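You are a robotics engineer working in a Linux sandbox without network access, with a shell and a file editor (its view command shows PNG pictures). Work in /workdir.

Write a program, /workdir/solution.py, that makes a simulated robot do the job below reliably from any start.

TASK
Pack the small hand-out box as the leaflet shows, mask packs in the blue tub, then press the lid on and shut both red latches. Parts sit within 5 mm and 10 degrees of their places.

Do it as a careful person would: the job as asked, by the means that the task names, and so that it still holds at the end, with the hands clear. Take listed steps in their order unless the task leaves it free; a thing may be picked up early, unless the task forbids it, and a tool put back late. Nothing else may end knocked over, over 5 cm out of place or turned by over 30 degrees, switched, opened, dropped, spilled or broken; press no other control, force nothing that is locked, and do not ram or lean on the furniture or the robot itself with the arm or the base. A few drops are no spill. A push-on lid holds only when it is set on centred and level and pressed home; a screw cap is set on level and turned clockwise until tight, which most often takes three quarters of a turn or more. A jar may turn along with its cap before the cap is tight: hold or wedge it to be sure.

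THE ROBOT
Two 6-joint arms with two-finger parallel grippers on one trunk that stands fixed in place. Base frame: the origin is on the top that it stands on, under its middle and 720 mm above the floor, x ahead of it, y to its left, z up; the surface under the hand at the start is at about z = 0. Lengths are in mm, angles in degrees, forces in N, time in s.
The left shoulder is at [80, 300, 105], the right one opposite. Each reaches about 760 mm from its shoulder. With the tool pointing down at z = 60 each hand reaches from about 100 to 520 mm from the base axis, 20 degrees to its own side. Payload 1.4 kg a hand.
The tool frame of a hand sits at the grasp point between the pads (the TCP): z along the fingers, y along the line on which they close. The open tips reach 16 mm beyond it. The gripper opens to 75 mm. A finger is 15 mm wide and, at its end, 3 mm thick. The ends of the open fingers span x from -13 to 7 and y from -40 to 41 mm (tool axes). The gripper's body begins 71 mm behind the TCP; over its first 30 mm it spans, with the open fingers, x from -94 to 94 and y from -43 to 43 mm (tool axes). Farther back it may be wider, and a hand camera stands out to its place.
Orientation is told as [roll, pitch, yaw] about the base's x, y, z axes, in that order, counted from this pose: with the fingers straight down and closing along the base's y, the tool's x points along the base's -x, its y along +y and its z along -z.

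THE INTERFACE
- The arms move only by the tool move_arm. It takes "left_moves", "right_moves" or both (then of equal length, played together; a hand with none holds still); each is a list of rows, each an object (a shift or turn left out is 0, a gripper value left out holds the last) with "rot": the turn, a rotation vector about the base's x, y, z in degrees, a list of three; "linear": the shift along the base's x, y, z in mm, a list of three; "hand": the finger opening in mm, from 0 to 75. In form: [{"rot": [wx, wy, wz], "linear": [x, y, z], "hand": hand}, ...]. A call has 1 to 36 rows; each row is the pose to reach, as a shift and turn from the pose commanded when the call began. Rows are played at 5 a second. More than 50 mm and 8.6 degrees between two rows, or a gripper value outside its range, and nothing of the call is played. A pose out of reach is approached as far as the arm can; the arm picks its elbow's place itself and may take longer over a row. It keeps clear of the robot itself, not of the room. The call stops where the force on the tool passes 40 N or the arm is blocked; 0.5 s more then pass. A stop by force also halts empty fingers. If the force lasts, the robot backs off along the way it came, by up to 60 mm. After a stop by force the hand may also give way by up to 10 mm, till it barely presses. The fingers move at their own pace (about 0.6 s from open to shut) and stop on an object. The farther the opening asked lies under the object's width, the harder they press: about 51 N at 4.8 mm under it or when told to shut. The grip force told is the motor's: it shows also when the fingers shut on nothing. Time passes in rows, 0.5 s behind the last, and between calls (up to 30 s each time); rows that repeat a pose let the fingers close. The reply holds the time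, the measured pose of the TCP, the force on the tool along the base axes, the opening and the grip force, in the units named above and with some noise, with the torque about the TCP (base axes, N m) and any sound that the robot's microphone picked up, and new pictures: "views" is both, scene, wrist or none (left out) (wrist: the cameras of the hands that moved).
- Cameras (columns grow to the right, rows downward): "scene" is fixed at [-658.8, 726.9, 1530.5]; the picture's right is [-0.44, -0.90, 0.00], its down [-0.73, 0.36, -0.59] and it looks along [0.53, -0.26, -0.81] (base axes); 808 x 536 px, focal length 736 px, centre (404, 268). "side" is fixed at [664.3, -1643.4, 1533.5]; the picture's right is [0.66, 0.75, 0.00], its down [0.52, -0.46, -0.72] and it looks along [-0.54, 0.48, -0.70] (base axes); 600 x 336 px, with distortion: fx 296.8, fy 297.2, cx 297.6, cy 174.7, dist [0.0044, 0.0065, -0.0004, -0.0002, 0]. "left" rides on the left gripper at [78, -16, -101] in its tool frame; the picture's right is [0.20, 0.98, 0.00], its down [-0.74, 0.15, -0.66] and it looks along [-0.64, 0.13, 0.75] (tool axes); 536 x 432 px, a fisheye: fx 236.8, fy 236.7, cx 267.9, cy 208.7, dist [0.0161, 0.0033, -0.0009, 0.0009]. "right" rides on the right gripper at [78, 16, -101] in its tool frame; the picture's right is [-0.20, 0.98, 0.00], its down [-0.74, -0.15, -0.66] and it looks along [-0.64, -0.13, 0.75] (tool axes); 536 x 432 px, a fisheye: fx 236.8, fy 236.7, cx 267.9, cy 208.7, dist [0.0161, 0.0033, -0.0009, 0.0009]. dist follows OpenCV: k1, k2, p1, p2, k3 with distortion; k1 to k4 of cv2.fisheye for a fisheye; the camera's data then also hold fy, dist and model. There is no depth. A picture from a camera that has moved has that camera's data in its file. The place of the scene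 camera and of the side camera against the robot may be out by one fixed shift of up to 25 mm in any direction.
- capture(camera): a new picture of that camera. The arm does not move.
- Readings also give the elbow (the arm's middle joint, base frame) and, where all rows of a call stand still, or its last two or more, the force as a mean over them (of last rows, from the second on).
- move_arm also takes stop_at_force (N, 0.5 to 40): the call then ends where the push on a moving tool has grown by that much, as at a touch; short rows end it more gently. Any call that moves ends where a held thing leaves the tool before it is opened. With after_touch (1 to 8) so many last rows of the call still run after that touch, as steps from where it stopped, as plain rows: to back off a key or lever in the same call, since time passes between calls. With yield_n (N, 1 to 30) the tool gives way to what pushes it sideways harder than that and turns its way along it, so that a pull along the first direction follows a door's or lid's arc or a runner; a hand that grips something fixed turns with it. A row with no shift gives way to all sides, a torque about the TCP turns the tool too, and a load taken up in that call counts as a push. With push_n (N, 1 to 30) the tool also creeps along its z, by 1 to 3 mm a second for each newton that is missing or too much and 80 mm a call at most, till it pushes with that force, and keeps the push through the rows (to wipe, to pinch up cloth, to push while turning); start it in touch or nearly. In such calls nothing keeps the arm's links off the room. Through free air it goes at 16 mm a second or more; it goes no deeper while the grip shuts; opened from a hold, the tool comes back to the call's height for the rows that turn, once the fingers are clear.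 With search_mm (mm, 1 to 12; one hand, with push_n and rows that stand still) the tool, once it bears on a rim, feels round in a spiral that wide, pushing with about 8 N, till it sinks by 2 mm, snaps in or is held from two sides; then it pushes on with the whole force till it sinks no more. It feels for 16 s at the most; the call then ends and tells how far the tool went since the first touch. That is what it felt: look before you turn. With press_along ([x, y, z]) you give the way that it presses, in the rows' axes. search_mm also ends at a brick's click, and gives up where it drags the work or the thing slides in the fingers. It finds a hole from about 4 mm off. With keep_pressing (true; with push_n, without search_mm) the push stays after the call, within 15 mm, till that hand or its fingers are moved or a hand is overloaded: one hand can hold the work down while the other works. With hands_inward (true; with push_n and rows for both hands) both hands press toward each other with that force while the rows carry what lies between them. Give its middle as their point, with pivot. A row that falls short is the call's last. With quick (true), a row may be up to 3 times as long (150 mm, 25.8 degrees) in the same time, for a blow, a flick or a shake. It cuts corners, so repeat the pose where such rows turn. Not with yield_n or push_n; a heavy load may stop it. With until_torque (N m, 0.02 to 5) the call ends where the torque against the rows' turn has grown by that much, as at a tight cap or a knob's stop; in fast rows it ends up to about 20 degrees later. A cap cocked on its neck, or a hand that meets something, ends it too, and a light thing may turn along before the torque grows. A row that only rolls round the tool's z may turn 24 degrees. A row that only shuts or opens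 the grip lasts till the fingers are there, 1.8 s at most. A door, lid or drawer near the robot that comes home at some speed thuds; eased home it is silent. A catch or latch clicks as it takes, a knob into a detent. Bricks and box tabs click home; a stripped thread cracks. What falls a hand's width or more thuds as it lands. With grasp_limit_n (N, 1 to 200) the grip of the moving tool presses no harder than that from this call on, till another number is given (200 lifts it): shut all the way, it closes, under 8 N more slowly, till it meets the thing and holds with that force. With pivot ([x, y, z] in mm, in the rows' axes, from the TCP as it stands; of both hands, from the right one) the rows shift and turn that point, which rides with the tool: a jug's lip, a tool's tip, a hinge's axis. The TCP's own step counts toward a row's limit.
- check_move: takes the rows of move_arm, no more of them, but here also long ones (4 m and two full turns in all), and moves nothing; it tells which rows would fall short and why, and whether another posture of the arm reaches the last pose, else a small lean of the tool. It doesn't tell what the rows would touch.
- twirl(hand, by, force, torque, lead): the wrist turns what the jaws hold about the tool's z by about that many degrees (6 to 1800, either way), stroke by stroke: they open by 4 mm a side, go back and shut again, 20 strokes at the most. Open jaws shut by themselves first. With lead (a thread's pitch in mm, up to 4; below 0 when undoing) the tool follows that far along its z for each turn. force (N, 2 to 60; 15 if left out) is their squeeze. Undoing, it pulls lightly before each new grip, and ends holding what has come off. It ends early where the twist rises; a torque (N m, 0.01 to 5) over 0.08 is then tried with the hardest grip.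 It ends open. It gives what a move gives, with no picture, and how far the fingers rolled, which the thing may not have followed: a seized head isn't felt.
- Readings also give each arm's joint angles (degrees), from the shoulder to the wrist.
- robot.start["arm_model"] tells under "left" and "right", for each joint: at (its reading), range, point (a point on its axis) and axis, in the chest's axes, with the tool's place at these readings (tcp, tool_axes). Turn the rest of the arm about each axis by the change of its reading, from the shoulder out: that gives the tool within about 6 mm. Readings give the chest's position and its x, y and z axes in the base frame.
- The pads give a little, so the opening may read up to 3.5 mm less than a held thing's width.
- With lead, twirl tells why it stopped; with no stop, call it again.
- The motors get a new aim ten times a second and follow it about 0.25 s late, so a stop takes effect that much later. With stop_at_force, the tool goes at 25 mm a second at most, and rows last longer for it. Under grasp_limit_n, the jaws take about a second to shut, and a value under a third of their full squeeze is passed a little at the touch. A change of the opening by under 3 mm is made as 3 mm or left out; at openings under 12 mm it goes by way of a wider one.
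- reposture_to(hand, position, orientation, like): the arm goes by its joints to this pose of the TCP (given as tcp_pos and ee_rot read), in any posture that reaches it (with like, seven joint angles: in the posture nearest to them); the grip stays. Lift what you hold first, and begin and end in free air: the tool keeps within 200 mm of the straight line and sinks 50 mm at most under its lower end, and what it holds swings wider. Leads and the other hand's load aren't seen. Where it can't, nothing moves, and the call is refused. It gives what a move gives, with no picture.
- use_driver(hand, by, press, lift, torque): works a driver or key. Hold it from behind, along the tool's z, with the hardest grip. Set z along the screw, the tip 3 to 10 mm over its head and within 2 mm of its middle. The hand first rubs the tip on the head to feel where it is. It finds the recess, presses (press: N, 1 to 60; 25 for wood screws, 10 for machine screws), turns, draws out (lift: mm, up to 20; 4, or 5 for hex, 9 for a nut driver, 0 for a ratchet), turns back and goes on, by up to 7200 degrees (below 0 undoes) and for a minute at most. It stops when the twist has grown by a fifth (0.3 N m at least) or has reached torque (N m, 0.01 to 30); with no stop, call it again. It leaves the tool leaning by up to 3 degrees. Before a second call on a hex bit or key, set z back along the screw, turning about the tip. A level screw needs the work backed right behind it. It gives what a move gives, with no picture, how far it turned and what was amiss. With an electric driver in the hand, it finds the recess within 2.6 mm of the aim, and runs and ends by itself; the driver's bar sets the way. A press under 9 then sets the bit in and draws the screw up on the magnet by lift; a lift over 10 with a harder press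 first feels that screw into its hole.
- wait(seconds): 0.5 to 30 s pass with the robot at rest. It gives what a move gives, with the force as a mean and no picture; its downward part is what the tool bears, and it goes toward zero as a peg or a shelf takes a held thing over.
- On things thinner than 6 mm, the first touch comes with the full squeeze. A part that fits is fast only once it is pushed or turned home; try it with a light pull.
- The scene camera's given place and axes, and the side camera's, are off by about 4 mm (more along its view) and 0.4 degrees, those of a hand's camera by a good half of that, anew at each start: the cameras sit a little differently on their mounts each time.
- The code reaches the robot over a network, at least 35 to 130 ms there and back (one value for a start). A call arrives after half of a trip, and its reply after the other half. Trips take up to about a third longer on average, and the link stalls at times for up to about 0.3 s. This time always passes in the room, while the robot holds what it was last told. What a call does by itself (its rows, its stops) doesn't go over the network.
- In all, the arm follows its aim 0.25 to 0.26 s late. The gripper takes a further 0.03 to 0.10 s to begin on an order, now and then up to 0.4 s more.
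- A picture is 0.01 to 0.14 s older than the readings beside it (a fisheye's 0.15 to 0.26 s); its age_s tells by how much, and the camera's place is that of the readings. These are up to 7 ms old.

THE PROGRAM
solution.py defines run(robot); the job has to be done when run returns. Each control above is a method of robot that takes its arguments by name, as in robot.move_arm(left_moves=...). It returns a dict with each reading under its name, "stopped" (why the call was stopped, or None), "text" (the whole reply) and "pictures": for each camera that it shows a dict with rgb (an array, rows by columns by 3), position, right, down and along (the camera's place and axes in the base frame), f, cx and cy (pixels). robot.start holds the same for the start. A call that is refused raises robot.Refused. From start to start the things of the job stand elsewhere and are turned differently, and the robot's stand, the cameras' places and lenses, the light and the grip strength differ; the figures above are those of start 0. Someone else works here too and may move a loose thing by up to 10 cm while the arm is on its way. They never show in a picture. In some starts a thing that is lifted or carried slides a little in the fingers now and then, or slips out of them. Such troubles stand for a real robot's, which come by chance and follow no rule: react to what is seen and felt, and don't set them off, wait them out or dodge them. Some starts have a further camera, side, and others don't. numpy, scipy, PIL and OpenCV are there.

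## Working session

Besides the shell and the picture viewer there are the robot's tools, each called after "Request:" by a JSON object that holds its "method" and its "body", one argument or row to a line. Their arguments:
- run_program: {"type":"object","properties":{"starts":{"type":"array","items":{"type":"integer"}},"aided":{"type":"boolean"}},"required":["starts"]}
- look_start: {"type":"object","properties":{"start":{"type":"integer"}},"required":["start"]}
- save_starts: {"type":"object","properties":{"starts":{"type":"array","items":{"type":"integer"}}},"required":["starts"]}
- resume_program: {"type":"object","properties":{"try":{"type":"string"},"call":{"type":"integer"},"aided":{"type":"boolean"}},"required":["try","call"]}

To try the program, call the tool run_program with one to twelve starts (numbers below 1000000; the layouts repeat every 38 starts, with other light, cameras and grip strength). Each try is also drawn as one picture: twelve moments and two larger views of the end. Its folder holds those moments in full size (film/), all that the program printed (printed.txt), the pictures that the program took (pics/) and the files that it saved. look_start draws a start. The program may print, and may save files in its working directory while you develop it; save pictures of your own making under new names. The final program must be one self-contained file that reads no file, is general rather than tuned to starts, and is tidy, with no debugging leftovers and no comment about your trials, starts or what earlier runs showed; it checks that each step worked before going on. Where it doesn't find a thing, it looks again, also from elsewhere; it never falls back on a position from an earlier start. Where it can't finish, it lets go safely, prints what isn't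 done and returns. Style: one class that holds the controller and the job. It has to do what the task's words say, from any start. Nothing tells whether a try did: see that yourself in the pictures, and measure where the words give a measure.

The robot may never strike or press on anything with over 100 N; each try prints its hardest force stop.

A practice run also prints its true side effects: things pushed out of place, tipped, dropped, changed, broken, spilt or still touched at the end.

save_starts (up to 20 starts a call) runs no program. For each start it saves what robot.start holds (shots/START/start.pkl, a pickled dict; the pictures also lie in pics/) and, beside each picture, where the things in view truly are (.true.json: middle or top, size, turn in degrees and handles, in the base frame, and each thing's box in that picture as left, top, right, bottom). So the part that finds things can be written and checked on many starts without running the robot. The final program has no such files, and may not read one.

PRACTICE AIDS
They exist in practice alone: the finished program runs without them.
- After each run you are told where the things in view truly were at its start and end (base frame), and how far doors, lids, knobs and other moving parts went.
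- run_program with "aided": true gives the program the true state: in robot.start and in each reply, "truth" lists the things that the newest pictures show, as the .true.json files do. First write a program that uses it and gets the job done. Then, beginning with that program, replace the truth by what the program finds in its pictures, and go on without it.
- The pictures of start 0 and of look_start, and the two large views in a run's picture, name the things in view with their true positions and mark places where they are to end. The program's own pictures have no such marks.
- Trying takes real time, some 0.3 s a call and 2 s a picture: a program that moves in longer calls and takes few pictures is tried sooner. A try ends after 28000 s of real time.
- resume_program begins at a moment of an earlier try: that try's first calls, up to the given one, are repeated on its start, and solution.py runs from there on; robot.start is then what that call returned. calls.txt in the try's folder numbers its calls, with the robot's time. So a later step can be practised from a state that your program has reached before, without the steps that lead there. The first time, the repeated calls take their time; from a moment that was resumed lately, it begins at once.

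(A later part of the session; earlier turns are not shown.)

```bash
cd /workdir/dev; cat find.py
```

```text
from see import *

# ---------------------------------------------------------------- finding things

CELL = 3.0
GRID = np.stack(np.meshgrid(np.arange(0, 790, CELL), np.arange(-790, 950, CELL), indexing='ij'), -1)
# What each kind shows from above: colour, height, half length, half width.
TOPS = {'mask': (GREEN, 56, 49, 8.5), 'wipes': (BLUE, 54, 46, 10), 'bottle': (ORANGE, 59, 9, 9),
        'tub': (DARK, 35, 55, 94), 'lid': (RED, 31, 59, 8.5)}
COUNTS = {'tub': 1, 'lid': 1, 'mask': 5, 'wipes': 5, 'bottle': 5}


def plan_view(shots, images, z, grow=0, grid=GRID):
    """A map of the level z, as images from the shots agree on it."""
    P = np.dstack([grid, np.full(grid.shape[:2], z)])
    total, weights = 0, 0.03
    for shot, image in zip(shots, images):
        uv, away = shot.project(P), norm(P - shot.T[:3, 3])
        weight = sample(shot.clear, uv) * (300 / np.maximum(away, 250)) ** 2 * (shot.T[2, 3] - z) / away
        patch = sample(image * shot.clear, uv)
        if grow:
            patch = cv2.dilate(cv2.blur(patch, (5, 5)), cv2.getStructuringElement(cv2.MORPH_ELLIPSE, (grow, grow)))
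        total, weights = total + weight * patch, weights + weight
    return (total / weights).astype(np.float32)


def peaks(scores, yaws, apart, count, least):
    """The best places in a stack of score maps, one map for each yaw."""
    best, which, out = np.max(scores, 0), np.argmax(scores, 0), []
    while len(out) < count and best.max() > least:
        at = np.unravel_index(np.argmax(best), best.shape)
        out.append((best[at], flat(*GRID[at], yaws[which[at]])))
        best[norm(GRID - GRID[at]) < apart] = 0
    return out


def patch_places(shots, colour, z, length, width, count):
    """Places where a rectangle of one colour stands out at the level z."""
    view, yaws = plan_view(shots, [shot.patches[colour] for shot in shots], z), np.arange(0, 180, 180 if length == width else 5)
    n = int((np.hypot(length, width) + 12) / CELL)
    around = np.stack(np.meshgrid(*[np.arange(-n, n + 1) * CELL] * 2, indexing='ij'), -1)
    scores = []
    for yaw in yaws:
        outside = np.max(np.abs(around @ rz(yaw)[:2, :2]) - (length, width), -1)
        inner, rim = ramp(-outside, 0, 3), ramp(outside, 1, 4) * (outside < 12)
        scores.append(cv2.filter2D(view, -1, inner / inner.sum() - 0.7 * rim / rim.sum(), borderType=cv2.BORDER_CONSTANT))
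    return peaks(scores, yaws, max(min(length, width) + 12, 0.6 * length), count, 0.15)


def box_places(shots):
    """Places with a red latch at either end."""
    view = cv2.GaussianBlur(plan_view(shots, [shot.patches[RED] for shot in shots], 62, 9), (0, 0), 4)
    yaws = np.arange(0, 180, 2)
    ends = [[sample(view, (GRID - GRID[0, 0] + s * 175 * rz(yaw)[:2, 0])[..., ::-1] / CELL) for s in (1, -1)] for yaw in yaws]
    return peaks([np.sqrt(a * b) for a, b in ends], yaws, 50, 3, 0.1)


def coloured(kind):
    """The coloured parts of a kind as convex bodies, each with its colour and the way it faces."""
    return [(colour, np.vstack([V + s * (0.2 + half * UP) for s in (1, -1)]), facing)
            for colour, half, V, facing in MARKS[kind] if colour not in (GREY, LIGHT)]


def skin(kind):
    """Points on the coloured parts of a kind, with the area that each stands for along its normal, and with its colour."""
    rng, parts = np.random.default_rng(0), np.zeros((0, 7))
    for colour, V, facing in coloured(kind):
        body = ConvexHull(V)
        triangles, normals = V[body.simplices], body.equations[:, :3]
        areas = norm(np.cross(triangles[:, 1] - triangles[:, 0], triangles[:, 2] - triangles[:, 0])) / 2
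        areas *= np.sum(normals * (triangles[:, 0] - MIDDLE[kind]) * (facing or 1), 1) > 1
        n = int(np.sqrt(areas.sum()) * 1.2)
        k = np.searchsorted(np.cumsum(areas), (np.arange(n) + 0.5) * areas.sum() / n)
        P = np.sum(rng.dirichlet(np.ones(3), n)[..., None] * triangles[k], 1)
        covered = np.max(parts[:, :3] @ normals.T + body.equations[:, 3], 1) < 1
        parts = np.vstack([parts[~covered], np.c_[P, normals[k] * areas.sum() / n, np.full(n, colour)]])
    return parts


def likeness(shots, news, points, Ts):
    """For each pose of a skin, how much of what is new in the shots it accounts for."""
    P, N, total = carried(Ts, points), carried(Ts, points[:, 3:6]) - Ts[:, None, :3, 3], 0
    for shot, new in zip(shots, news):
        rays, uv = shot.T[:3, 3] - P, shot.project(P)
        uv[..., 1] = uv[..., 1].clip(0, ROWS - 1) + ROWS * points[:, 6]
        seen = np.maximum(np.sum(N * rays, 2), 0) * (300 / norm(rays)) ** 2 / norm(rays)
        total = total + np.sum(sample(np.vstack(new), uv) * seen, 1)
    return total


def laid(kind, T):
    """The pose nearest to T in which a thing rests flat on the table."""
    middle = MIDDLE[kind]
    if kind == 'bottle' and abs(T[2, 2]) < 0.7:
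        T = T @ flat(0, 0, np.degrees(np.arctan2(T[2, 1], T[2, 0])))
    level = T[2, :3] * (np.abs(T[2, :3]) == np.abs(T[2, :3]).max())
    R = Rotation.align_vectors([UP], [T[:3, :3] @ level])[0].as_matrix() @ T[:3, :3]
    return pose(apply(T, middle) * (1, 1, 0) + UP * (np.abs(R[2]) @ (BOUNDS[kind][1] - middle)), R) @ pose(-middle)


class Finder(Scene):
    """A scene that can also find its things."""

    def richest(self, shots, things):
        for shot in shots:
            self.aim(shot)
        counts = [np.sum(self.edges(shot, things)['scale']) for shot in shots]
        return [shots[i] for i in np.argsort(counts)[::-1] if counts[i] > 0]

    def all(self, kind):
        return [thing for thing in self.things if thing.kind == kind]

    def kit(self):
        """The box and all that is packed in it."""
        return self.all('box') + [thing for thing in self.things if thing.packed]

    def shaken(self, by=1.0):
        """Allows that the box has been nudged, with all that is in it."""
        self.loosen(self.kit(), np.multiply(by, (1, 1, 0, 0, 0, 0.3)), self.kit()[0].T[:3, 3])

    def find_wall(self, shots):
        """Finds where the tan wall rises at the table's left end."""
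        grid = np.moveaxis(np.mgrid[100:700:20, 600:1101:5], 0, -1)
        tan = plan_view(shots, [ramp(shot.maps[ORANGE], 0.1, 0.3) for shot in shots], 0, grid=grid)
        self.wall = grid[0, np.argmax(np.r_[np.percentile(tan, 70, 0)[:-1], 1] > 0.5), 1]

    def find_box(self, shots):
        """Finds the box, and with it the greater part of the arms' errors. Tells whether it did."""
        before, tried, box = self.state(), [(0.4, None)], self.all('box')[0]
        for _, T in box_places(shots):
            for turn in (0, 180):
                move = T @ flat(0, 0, turn) @ inv(box.T)
                for thing in self.kit():
                    thing.T = move @ thing.T
                self.shaken(15)
                loose, good = self.cov.copy(), self.richest(shots, [box])[:8]
                for shot in good:
                    shot.slack = np.zeros(6)
                    self.seek(shot, [box])
                    if shot is good[0]:
                        self.seek(shot, [box])
                    self.fit([shot], [box], (5, 4, 3), keep=self.support([shot], box)[0] > 0.4)
                self.cov = loose
                self.fit(good, [box], (4, 3), keep=False)
                tried.append((self.support(good, box)[0], self.state()) if good else tried[0])
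                self.restore(before)
            if max(score for score, _ in tried) > 0.6:
                break
        state = max(tried, key=lambda found: found[0])[1]
        self.restore(state or before)
        for shot in shots:
            shot.slack = np.zeros(6)
            self.aim(shot)
        return state is not None

    def clashes(self, thing):
        """Whether a thing would share table room with another."""
        low, high = thing.bounds
        points = apply(thing.T, low + (high - low) * (0.12 + 0.19 * np.indices((5, 5, 5)).reshape(3, -1).T))
        for other in self.things:
            if other is not thing and not other.holder:
                at = apply(inv(other.T), points)
                if np.all((at > other.bounds[0]) & (at < other.bounds[1]), 1).any():
                    return True
        return False

    def find(self, shots, kind, level=0.0):
        """Adds the things of a kind that are still missing, as far as the shots show them standing at a level."""
        missing, found = COUNTS[kind] - len(self.all(kind)), []
        colour, z, length, width = TOPS[kind]
        for score, T in patch_places(shots, colour, z + level, length, width, 3 * COUNTS[kind] + 2) if missing else []:
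            before = self.state()
            thing = self.add(kind, raised(T, level), STANDING / (2, 2, 1, 1, 1, 2))
            good = [] if self.clashes(thing) else self.richest(shots, [thing])[:5]
            if good:
                slack = [shot.slack for shot in good]
                self.fit(good, [thing], (6, 4, 3), keep=False)
                found.append((score + self.support(good, thing)[0], thing.T, score))
                for shot, old in zip(good, slack):
                    shot.slack = old
            self.restore(before)
        found.sort(key=lambda f: -f[0])
        self.found = (kind, [(round(float(f[2]), 2), round(float(f[0] - f[2]), 2)) for f in found][:missing + 1])  #D
        for score, T, _ in found:
            if missing and score > 1.2:
                thing = self.add(kind, T)
                if self.clashes(thing):
                    self.remove(thing)
                else:
                    missing -= 1
        for shot in shots:
            self.aim(shot)

    def news(self, shot):
        """For each colour, how much each pixel speaks for a thing that isn't known yet."""
        self.aim(shot)
        sketch, eye = np.zeros(shot.clear.shape, np.uint8), shot.T[:3, 3]
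        for thing in sorted(self.things, key=lambda t: (t.kind not in ('box', 'tub'), -norm(t.T[:3, 3] - eye))):
            for colour, V, facing in coloured(thing.kind):
                if not thing.holder and (not facing or np.max((V * facing) @ apply(inv(thing.T), eye)) > 0):
                    shot.paint(sketch, apply(thing.T, V), BLUE if colour == DARK else colour)
        new = np.zeros((LIGHT,) + sketch.shape, np.float32)
        warm = cv2.morphologyEx(shot.maps[ORANGE].clip(0), cv2.MORPH_TOPHAT, np.ones((41, 41), np.uint8))
        for colour, hue in {**shot.hues, ORANGE: ramp(warm, 0.02, 0.3) * (1 - shot.hues[RED])}.items():
            known = cv2.dilate(np.uint8(sketch == (BLUE if colour == DARK else colour)), np.ones((7, 7), np.uint8))
            new[colour] = np.minimum(hue - 0.25, 1 - known) * shot.clear
        return new

    def underneath(self, P):
        """How high the known things stand under each of the points."""
        tops = np.zeros(len(P))
        for thing in self.things:
            if not thing.holder:
                at = apply(inv(thing.T), P * (1, 1, 0) + thing.middle() * UP)
                over = np.all((at > thing.bounds[0] - 15) & (at < thing.bounds[1] + 15), 1)
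                tops = np.maximum(tops, over * thing.top())
        return tops

    def tumble(self, shots, news, kind, seed):
        """The pose that looks most like the shots, of all in which a thing rests with a coloured part near the point seed."""
        rng, points, middle = np.random.default_rng(0), skin(kind), MIDDLE[kind]
        turn = Rotation.concatenate([Rotation.random(1500, rng), Rotation.from_euler('xz', np.c_[
            rng.choice((0, 90), 900), rng.uniform(0, 360, 900)], degrees=True)])
        at = seed + rng.normal(size=(2400, 3)) * (4, 4, 8) + turn.apply(middle - points[rng.integers(len(points), size=2400), :3])
        for width in 0.7 ** np.arange(9):
            Ts = np.tile(np.eye(4), (len(at), 1, 1))
            Ts[:, :3, :3] = turn.as_matrix()
            lowest = at[:, 2] + carried(Ts, corners(BOUNDS[kind]) - middle)[..., 2].min(1)
            at[:, 2] += np.clip(lowest, -3, self.underneath(at) + 2) - lowest
            Ts[:, :3, 3] = at - turn.apply(middle)
            scores = likeness(shots, news, points, Ts)
            best = np.argsort(-scores)[:30]
            k, steps = np.tile(best, 20), rng.normal(size=(600, 6)) * width * (np.arange(600) >= 30)[:, None]
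            turn, at = Rotation.from_rotvec(steps[:, 3:] * 20, degrees=True) * turn[k], at[k] + steps[:, :3] * 9
        return scores[best[0]], Ts[best[0]]

    def spot(self, shots, kind):
        """The pose of a thing of a kind that isn't known yet, however it lies, or None if the shots show no such thing."""
        news, colours, seeds, found = [self.news(shot) for shot in shots], list({part[0] for part in coloured(kind)}), [], [(0, None)]
        for z in range(14, 100, 14):
            view = cv2.GaussianBlur(plan_view(shots, [new[colours].max(0).clip(0) for new in news], z), (0, 0), 2)
            seeds += [(score, T[:3, 3] + UP * z) for score, T in peaks([view], [0], 60, 9, 0.1)]
        seeds = [s for s in seeds if sum(shot.sees(shot.project(s[1][None]))[0] for shot in shots) > 1]
        self.found = []  #D
        while seeds and len(found) < 5:
            strength, seed = max(seeds, key=lambda s: s[0])
            score, T = self.tumble(shots, news, kind, seed)
            seeds = [s for s in seeds if norm((s[1] - seed)[:2]) > 45]
            thing = self.add(kind, T)
            good = self.richest(shots, [thing])
            self.snap(good, thing, pivoted(T, thing.middle()) * (3, 3, 3, 5, 5, 5))
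            share = self.support(good, thing)[0] if len(good) > 1 else 0
            found.append((score * share * (share > 0.5), thing.T))
            self.found.append((strength, seed, share, score, thing.T))  #D
            self.remove(thing)
        return max(found, key=lambda f: f[0])[1]

    def topsy_turvy(self, shots, pack):
        """Whether a wipes pack is the other way up, with the bold line on its label below the middle.
        If the label can't be read, the pack is taken to be right side up."""
        lead = 0
        for shot in shots:
            eye = unit(apply(inv(pack.T), shot.T[:3, 3]) - MIDDLE['wipes'])
            P = apply(pack.T, [(x, 10.5 * np.sign(eye[1]), 28.6 + z) for z in (-13, -6.5, 6.5, 13) for x in range(-21, 22, 2)])
            uv = shot.project(P)
            if abs(eye[1]) > 0.4 and shot.sees(uv).all() and not self.hidden(shot, P, np.full(len(P), self.things.index(pack))).any():
                lead += np.log(sample(shot.rgb, uv)[:, 0].reshape(4, -1).mean(1) + 1) @ (0.5, -1, 1, -0.5)
        return lead > 0.06 * pack.T[2, 2]

    def enter(self, shots, kind, T):
        """Adds a thing that the shots show near T."""
        thing = self.add(kind, T, np.full(6, 0.1))
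        self.loosen([thing], (3, 3, 3, 4, 4, 4), thing.middle())
        self.fit(shots, self.things)
        if kind == 'wipes' and self.topsy_turvy(shots, thing):
            thing.T = thing.T @ pose((0, 0, 57), rx(180))
            self.doubt(thing, np.full(6, 1.0), anew=True)
        rest = laid(kind, thing.T)
        ends = [(x, 0, z) for x in thing.bounds[:, 0] * (kind != 'bottle') for z in thing.bounds[:, 2]]
        if np.abs(apply(thing.T, ends) - apply(rest, ends))[:, 2].max() < 5.5:
            thing.T = rest
            self.doubt(thing, STANDING / 3, anew=True)
        return thing

    def find_closed(self, shots):
        """Finds the closed box by its lid. Tells whether it did."""
        before, lid = self.state(), self.all('lid')[0]
        self.remove(lid)
        self.find(shots, 'lid', SEAT)
        found = [thing.T @ flat(0, 0, a) for thing in self.all('lid') for a in (0, 180)]
        self.restore(before)
        if found:
            lid.T = min(found, key=lambda T: norm(gap(T, lid.T)))
            self.doubt(lid, STANDING / 2, anew=True)
        return bool(found)

    def match(self, shot, things):
        """Fits the estimate to one picture. Returns for each thing that should show the share of it that does, and how large it is."""
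        shot.slack = np.zeros(6)
        self.seek(shot, things)
        self.fit([shot], things)
        e = self.measure(shot, things, 3)
        return {self.things[k]: (e['good'][e['owner'] == k].mean(), np.sum(e['scale'][e['owner'] == k])) for k in np.unique(e['owner'])}

    def follow(self, shot, unsure):
        """Updates the estimate, but for the unsure things, from a new picture.
        Returns the things that should show and don't, each with how large it should be."""
        self.doubt(shot.hand, ARM_DRIFT)
        box, before, things = self.kit()[0], self.state(), [thing for thing in self.things if thing is not unsure]
        shares = self.match(shot, things)
        share, size = shares.get(box, (1, 0))
        if share < 0.55 and size > 60:
            self.restore(before)
            self.shaken(14)
            shaken = self.state()
            if self.match(shot, things).get(box, (0, 0))[0] > share + 0.15:
                before = shaken
            self.restore(before)
            shares = self.match(shot, things)
        lost = {thing: size for thing, (share, size) in shares.items() if share < 0.3 and size > 14 and not thing.holder}
        shot.shares = shares  #D
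        if lost:
            self.restore(before)
            self.match(shot, [thing for thing in things if thing not in lost])
        return lost

    def slid(self, shot, thing):
        """Checks whether a held thing has slid or swung between the pads, and follows it if so."""
        start, at, tried = thing.T, apply(thing.T, thing.grip.at), []
        swings = range(-48, 49, 8) if thing.swings() else [0]
        for swing, sink in [(0, 0)] + [(a, z) for a in swings for z in (0, 6, 12) if a or z]:
            thing.T = pose(at + UP * sink, ry(swing)) @ pose(-at) @ start
            evidence = self.snap([shot], thing, pivoted(thing.T, at) * 3 * thing.play())
            tried.append((evidence - 3 * bool(swing) - sink / 4, thing.T))
        thing.T = max(tried, key=lambda found: found[0])[1]
        moved = gap(thing.T, start)
        shot.tried = [(round(float(e)), round(gap(T, start)[4])) for e, T in tried]  #D
        if abs(moved[4]) < 5 and norm(moved[:3]) < 4:
            thing.T = start
            return False
        self.doubt(thing, np.full(6, 0.05), anew=True)
        self.loosen([thing], 2 * thing.play(), at)
        return True

    def settle(self, shot, thing, guesses):
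        """Takes the pose near one of the guesses that fits the picture best; the first is the likeliest. Tells whether any fits."""
        tried = []
        self.aim(shot)
        for guess in guesses:
            thing.T = guess
            evidence = self.snap([shot], thing, pivoted(guess, guess[:3, 3]) * (2.5, 2.5, 0.7, 2, 1.5, 2))
            tried.append((evidence - 4 * bool(tried), thing.T))
        thing.T = max(tried, key=lambda found: found[0])[1]
        share, count = self.support([shot], thing)
        shot.tried = [round(float(e)) for e, T in tried], round(float(share), 2), count  #D
        return share > 0.3 or count < 8

    def sight_latch(self, shot, hinge):
        """Where a latch's hinge is, how far the latch is swung up, and the share of it that the picture bears out."""
        def covered(blocks, T):
            mask = np.zeros(shot.clear.shape, np.uint8)
            for block in blocks:
                V = np.vstack([corners(block), corners(block) * (1, 0, 1)])
                cv2.fillConvexPoly(mask, cv2.convexHull((16 * shot.project(apply(T, V))).astype(np.int32)), 1, shift=4)
            return mask > 0

        def match(guess):
            latch = covered(LATCH, hinge @ pose(guess[:3], ry(-guess[3])))
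            lid = covered([slab(110, 154, -50, 50, -4, 8)], hinge @ pose(guess[:3]) @ inv(HINGE))[latch]
            red, clear = shot.hues[RED][latch], shot.clear[latch]
            return np.sum((2 * red - 1 + lid * (1 - red)) * clear) - 50 * np.sum(np.log1p((guess[:3] / (2.5, 2.5, 0.8)) ** 2)), clear.sum()

        guesses = [np.array([x, 0, 0, angle], float) for x in range(-36, 37, 4) for angle in range(-12, 91, 11)]
        found = []
        for best in sorted(guesses, key=lambda guess: -match(guess)[0])[:5]:
            for size in (2, 2, 1, 1, 1, 0.5, 0.5):
                steps = [(x, 0, 0, a) for x in (-1, 0, 1) for a in (-3, 0, 3)] + [(0, 1, 0, 0), (0, -1, 0, 0), (0, 0, 0.5, 0), (0, 0, -0.5, 0)]
                best = max(np.clip(best + size * np.array(steps), (-99, -9, -3, -14), (99, 9, 3, 92)), key=lambda guess: match(guess)[0])
            found.append((*match(best), best))
        score, area, best = max(found, key=lambda f: f[0])
        return hinge @ pose(best[:3]), best[3], (1 + score / max(area, 1)) / 2

    def grasp(self, thing, hand, tool, grip):
        """The pads have closed on a thing: they have centred it and turned it to lie flat on them."""
        T = inv(tool) @ thing.T
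        at, across = apply(T, grip.at), T[:3, :3] @ grip.across
        turn = Rotation.align_vectors([(0, np.sign(across[1]), 0)], [across])[0].as_matrix()
        thing.T, thing.holder, thing.grip = pose(at * (1, 0, 1), turn) @ pose(-at) @ T, hand, grip
        self.doubt(thing, np.full(6, 0.05), anew=True)
        self.loosen([thing], (0.6, 0.4, 1.5, 0.5, 1, 0.5), apply(thing.T, grip.at))

    def release(self, thing, tool, doubt):
        thing.T, thing.holder, thing.knocked = tool @ thing.T, None, False
        self.doubt(thing, doubt, anew=True)
```

```bash
cd /workdir/dev; cat build.py head.txt final.py devrun.py nt.sh; cat core.py
```

```text
import re, sys, os
seen = set()
def load(name):
    if name in seen: return ''
    seen.add(name)
    out = []
    for line in open(f'/workdir/dev/{name}.py'):
        m = re.match(r'from (\w+) import \*', line)
        out.append(load(m.group(1)) if m and os.path.exists(f'/workdir/dev/{m.group(1)}.py') else line)
    return ''.join(out)
text = load(sys.argv[1])
if sys.argv[1] == 'final':
    text = open('/workdir/dev/head.txt').read() + ''.join(l for l in text.splitlines(True) if not l.rstrip().endswith('#D'))
    text = re.sub(r'\n{3,}(?=    )', '\n\n', text)
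    text = re.sub(r'\n+(?=# -{20})', '\n\n\n', text)
open('/workdir/solution.py', 'w').write(text)
"""Packs the hand-out box: the tub, the mask packs, the wipes and the bottles; then the lid and its two latches.

The hand cameras keep one estimate of where the things are and of how the arms differ from their readings. Each step
is chosen from that estimate and checked by grip width, sound or a new picture. What is missing is looked for.
Lengths are in mm, angles in degrees, forces in N.
"""
from job import *


def run(robot):
    Packer(robot).run()
from job import *
import pickle, json, os, traceback, time
np.set_printoptions(precision=1, suppress=True, linewidth=200)


def overlay(sc, shot, k=1.5):
    im = cv2.resize(shot.rgb, None, fx=k, fy=k, interpolation=cv2.INTER_CUBIC)
    e = sc.measure(shot, sc.things, 3)
    for z, c in zip(e['uv'], e['good']):
        cv2.circle(im, tuple(np.round(((z + .5) * k - .5) * 16).astype(int)), 11, (255, 0, 255) if c > 0.3 else (255, 255, 0), -1, cv2.LINE_AA, 4)
    return im


class Logged:
    def __init__(self, robot, steps):
        self.robot, self.start, self.Refused, self.calls, self.steps = robot, robot.start, robot.Refused, 0, steps
        self.job, self.began, self.minutes = None, time.time(), json.load(open('/workdir/dev/conf.json')).get('minutes', 26)
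        self.drops = json.load(open('/workdir/dev/conf.json')).get('drops', {})
        os.makedirs('ck', exist_ok=True)
        os.makedirs('snap', exist_ok=True)
        os.makedirs('look', exist_ok=True)

    def __getattr__(self, name):
        def call(**kw):
            if time.time() - self.began > 60 * self.minutes:
                raise RuntimeError('out of time')
            self.inject(kw)
            r = getattr(self.robot, name)(**kw)
            self.calls += 1
            slim = dict(r, pictures={c: {k: v for k, v in p.items() if k != 'rgb'} for c, p in r['pictures'].items()})
            with open('log.pkl', 'ab') as f:
                pickle.dump((self.calls, name, kw, slim), f)
            if r['pictures'] and self.job:
                pickle.dump(dump(dict(self.job.__dict__, robot=None, reply=None)), open('snap/%03d.pkl' % self.calls, 'wb'))
            sound = [l for l in r['text'].split('\n') if not l.startswith(('left', 'right', 'chest', 'head', 't:', 'stopped'))]
            if sound:
                self.write(self.calls, 'TEXT', sound)
            return r
        return call

    def inject(self, kw):
        load = self.job and self.job.load()
        moves = load and load.grip and kw.get(load.holder + '_moves')
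        if not moves or len(moves) < 14 or 'stop_at_force' in kw or not self.drops.get(load.kind):
            return
        n, share = self.drops[load.kind][0]
        if sum(t.packed for t in self.job.all(load.kind)) < n or not load.grip.by_top:
            return
        self.drops[load.kind].pop(0)
        share = np.random.default_rng().random() if share is None else share
        r = int(share * (len(moves) - 7)) + 3
        del moves[r + 4:]
        moves[r]['hand'], moves[r + 2]['hand'] = min(75, load.grip.thickness + 10.0), 0.0
        self.write(self.calls, 'SETBACK injected', load.kind, r)

    def write(self, *what):
        with open('notes.txt', 'a') as f:
            print(*what, file=f)

    def checkpoint(self, job):
        pickle.dump(dump(dict(job.__dict__, robot=None)), open('ck/%03d.pkl' % self.calls, 'wb'))

    def found(self, job, shots):
        t = job.scene.things[-1]
        truth = [(u['centre'], u['yaw'], u['tilt']) for u in job.reply.get('truth') or [] if norm(u['centre'] - t.middle()) < 25]
        self.write(self.calls, 'FOUND', t.kind, t.middle().round(1), t.T[2, :3].round(2).tolist(), round(heading(t.T)), truth)
        cv2.imwrite('look/f%03d.jpg' % self.calls, np.hstack([overlay(job.scene, s) for s in shots[:3]])[:, :, ::-1])

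    def looked(self, job, shot):
        truth, sc = job.reply.get('truth') or [], job.scene
        box = [t for t in truth if 'box' in t['name']]
        held = job.held(shot.hand)
        if box and held and held.kind != 'lid' and job.all('box'):
            B = job.all('box')[0].T
            Bt = flat(*box[0]['centre'][:2], heading(B) + wrap(box[0]['yaw'] - heading(B), 180))
            T = inv(B) @ sc.place(held, shot)
            mid = apply(T, (0, 0, {'tub': 22, 'bottle': 33}.get(held.kind, 28)))
            t = min(truth, key=lambda t: norm(apply(inv(Bt), t['centre']) - mid))
            self.write('      ERR', held.kind, (mid - apply(inv(Bt), t['centre'])).round(1), round(wrap(heading(B @ T) - t['yaw'], 180), 1), 'tilt', round(np.degrees(np.arccos(min(1, T[2, 2])))), t['tilt'], 'box', gap(B, Bt)[[0, 1, 5]].round(1), 'eye', unit(apply(inv(B), shot.T[:3, 3]) - mid).round(1))
        cv2.imwrite('look/%03d.jpg' % self.calls, overlay(job.scene, shot)[:, :, ::-1])


def dump(state):
    import io
    f = io.BytesIO()
    p = pickle.Pickler(f)
    p.persistent_id = lambda o: o.__name__ if isinstance(o, type) and globals().get(o.__name__) is o and o.__module__ == Packer.__module__ or isinstance(o, type) and o in (Thing, Planner, Grip, Carry, Shot) else None
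    p.dump(state)
    return f.getvalue()


def load(path):
    import io
    u = pickle.Unpickler(io.BytesIO(pickle.load(open(path, 'rb'))))
    u.persistent_load = lambda name: globals()[name]
    state = u.load()
    for t in state['scene'].things:
        t.tries = getattr(t, 'tries', dict.fromkeys(SIDE, 0))
        t.marks, t.solids, t.clear_solids, t.bounds = MARKS[t.kind], SOLIDS[t.kind], CLEAR_SOLIDS.get(t.kind, []), BOUNDS[t.kind]
    state.setdefault('astray', False)
    state.setdefault('hindrances', 0)
    state['scene'].wall = getattr(state['scene'], 'wall', 900)
    if isinstance(state['last_seen'], dict): state['last_seen'] = next(iter(state['last_seen'].values()), None)
    for t in state['scene'].things:
        if t.grip and not hasattr(t.grip, 'up'): t.grip.up, t.grip.by_top = UP, True
    if isinstance(state['parked'], set): state['parked'] = dict.fromkeys(state['parked'], False)
    if len(state['scene'].things) > 1: state['home'] = None
    return state


def begin(robot, cls=None):
    conf = json.load(open('/workdir/dev/conf.json'))
    robot = Logged(robot, conf.get('steps', 60))
    global ORDER
    ORDER = conf.get('order', ORDER)
    SQUEEZE.update(conf.get('squeeze', {}))
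    job = (cls or Packer).__new__(cls or Packer)
    if robot.start['t'] > 0.5:
        path = '/workdir/runs/%s/ck/%03d.pkl' % tuple(conf['resume'])
        job.__dict__.update(load(path if os.path.exists(path) else path.replace('/ck/', '/snap/')), robot=robot, reply=robot.start)
        robot.calls = conf['resume'][1]
    else:
        job.__init__(robot)
    robot.job = job
    return job


def run(robot):
    try:
        begin(robot).run()
    except Exception:
        print(traceback.format_exc())
#!/bin/bash
# brief notes of a run
grep -E "rests|====|SLID|SLIP|ASIDE|NOT SEEN|lid at|latch|swung|heard|stop|LOST|SETBACK|FOUND${2}" /workdir/runs/$1/notes.txt | grep -v -E "changed by as much|stops so far" | cut -c1-150
import re
from collections import Counter

import cv2
import numpy as np
from scipy.spatial import ConvexHull
from scipy.spatial.transform import Rotation

# ---------------------------------------------------------------- poses (mm, degrees)

DOWN = np.diag([-1.0, 1.0, -1.0])
UP = np.array([0.0, 0.0, 1.0])


def rx(a):
    c, s = np.cos(np.radians(a)), np.sin(np.radians(a))
    return np.array([[1, 0, 0], [0, c, -s], [0, s, c]])


def ry(a):
    c, s = np.cos(np.radians(a)), np.sin(np.radians(a))
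    return np.array([[c, 0, s], [0, 1, 0], [-s, 0, c]])


def rz(a):
    c, s = np.cos(np.radians(a)), np.sin(np.radians(a))
    return np.array([[c, -s, 0], [s, c, 0], [0, 0, 1]])


def rotv(v):
    return cv2.Rodrigues(np.radians(np.asarray(v, float)))[0]


def vec(R):
    return np.degrees(Rotation.from_matrix(R).as_rotvec())


def pose(p=(0, 0, 0), R=None):
    T = np.eye(4)
    T[:3, 3] = p
    if R is not None:
        T[:3, :3] = R
    return T


def flat(x, y, yaw, z=0.0):
    return pose((x, y, z), rz(yaw))


def inv(T):
    return pose(-T[:3, :3].T @ T[:3, 3], T[:3, :3].T)


def apply(T, P):
    return np.asarray(P, float) @ T[:3, :3].T + T[:3, 3]


def carried(Ts, points):
    """Where the points are at each of many poses."""
    return np.swapaxes(Ts[:, :3, :3] @ points[:, :3].T, 1, 2) + Ts[:, None, :3, 3]


def nudge(T, d):
    """T shifted by d[:3] and turned about its own origin by d[3:], along the outer axes."""
    return pose(T[:3, 3] + d[:3], rotv(d[3:]) @ T[:3, :3])


def gap(A, B):
    """The nudge that takes B to A."""
    return np.r_[A[:3, 3] - B[:3, 3], vec(A[:3, :3] @ B[:3, :3].T)]


def raised(T, dz):
    return pose(UP * dz) @ T


def heading(T):
    return np.degrees(np.arctan2(T[1, 0], T[0, 0]))


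def wrap(a, period=360.0):
    return (a + period / 2) % period - period / 2


def norm(v):
    return np.linalg.norm(v, axis=-1)


def unit(v):
    return v / (norm(v)[..., None] + 1e-9)


# ---------------------------------------------------------------- the arms

SIDE = {'left': 1.0, 'right': -1.0}
LOW = np.array([-148.0, -88, 28, -88, 2, -118])
HIGH = np.array([173.0, 118, 175, 88, 178, 118])
UPPER, FORE, WRIST, HAND, CRANK = 264.0, (245.0, 60.0), 74.0, 166.3, 44.0


def shoulder(hand):
    return np.array([60.0, 300 * SIDE[hand], 105.0])


def chain(hand, q):
    """Joint points, joint axes and the tool's pose at the joint angles q."""
    s = SIDE[hand]
    R1 = rz(-s * q[0])
    R2, R3, R4 = R1 @ ry(q[1]), R1 @ ry(q[1] + q[2] - 90), R1 @ ry(q[1] + q[2] + q[3] - 180)
    R5 = R4 @ rx(s * (q[4] - 90))
    R = R5 @ rz(s * q[5]) @ DOWN
    p1 = shoulder(hand)
    p2 = p1 + R1[:, 0] * 20
    p3 = p2 + R2[:, 2] * UPPER
    p4 = p3 + R3[:, 0] * FORE[0] + R3[:, 2] * FORE[1]
    p5 = p4 - R4[:, 2] * WRIST
    axes = [-s * UP, R1[:, 1], R1[:, 1], R1[:, 1], s * R4[:, 0], s * R5[:, 2]]
    return np.array([p1, p2, p3, p4, p5, p5]), np.array(axes), pose(p5 + R[:, 2] * HAND + R[:, 0] * CRANK, R)


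def fk(hand, q):
    return chain(hand, q)[2]


def ik(hand, T):
    """Joint angles for one or many tool poses, elbow up. Beyond the arm's length the elbow comes out straight."""
    s, R = SIDE[hand], T[..., :3, :3]
    x, y, z = np.moveaxis(T[..., :3, 3] - R[..., 2] * HAND - R[..., 0] * CRANK - shoulder(hand), -1, 0)
    yaw, M = np.arctan2(y, x), R * np.diag(DOWN)
    ahead = np.cos(yaw) * M[..., 0, 2] + np.sin(yaw) * M[..., 1, 2]
    across = np.cos(yaw)[..., None] * M[..., 1, :] - np.sin(yaw)[..., None] * M[..., 0, :]
    pitch = np.arctan2(ahead, M[..., 2, 2])
    r, z = np.hypot(x, y) - 20 + WRIST * np.sin(pitch), z + WRIST * np.cos(pitch)
    d, f = np.hypot(r, z), np.hypot(*FORE)
    lean = np.arctan2(r, z) - np.arccos(np.clip((UPPER ** 2 + d * d - f * f) / (2 * UPPER * d), -1, 1))
    fore = np.arctan2(FORE[1], FORE[0]) - np.arctan2(z - UPPER * np.cos(lean), r - UPPER * np.sin(lean))
    roll, turn = np.arcsin(np.clip(-across[..., 2], -1, 1)), np.arctan2(across[..., 0], across[..., 1])
    return np.degrees(np.stack([-s * yaw, lean, fore - lean, pitch - fore, s * roll, s * turn], -1)) + (0, 0, 90, 90, 90, 0)


def margin(q):
    """Degrees left to the nearest end of a joint's range."""
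    return np.minimum(q - LOW, HIGH - q).min(-1)


def polar(hand, out, r, z, pitch=0.0, turn=0.0):
    """A tool pose told from an arm's foot: bearing and turn count outward, pitch counts inward."""
    s = SIDE[hand]
    R = rz(s * out)
    return pose(shoulder(hand) * (1, 1, 0) + R[:, 0] * r + UP * z, R @ ry(pitch) @ rz(s * turn) @ DOWN)


def read_pose(reply, hand):
    R = Rotation.from_euler('xyz', reply[hand + '_ee_rot'], degrees=True).as_matrix()
    return pose(reply[hand + '_tcp_pos'], R @ DOWN)


def other(hand):
    return 'left' if hand == 'right' else 'right'
```

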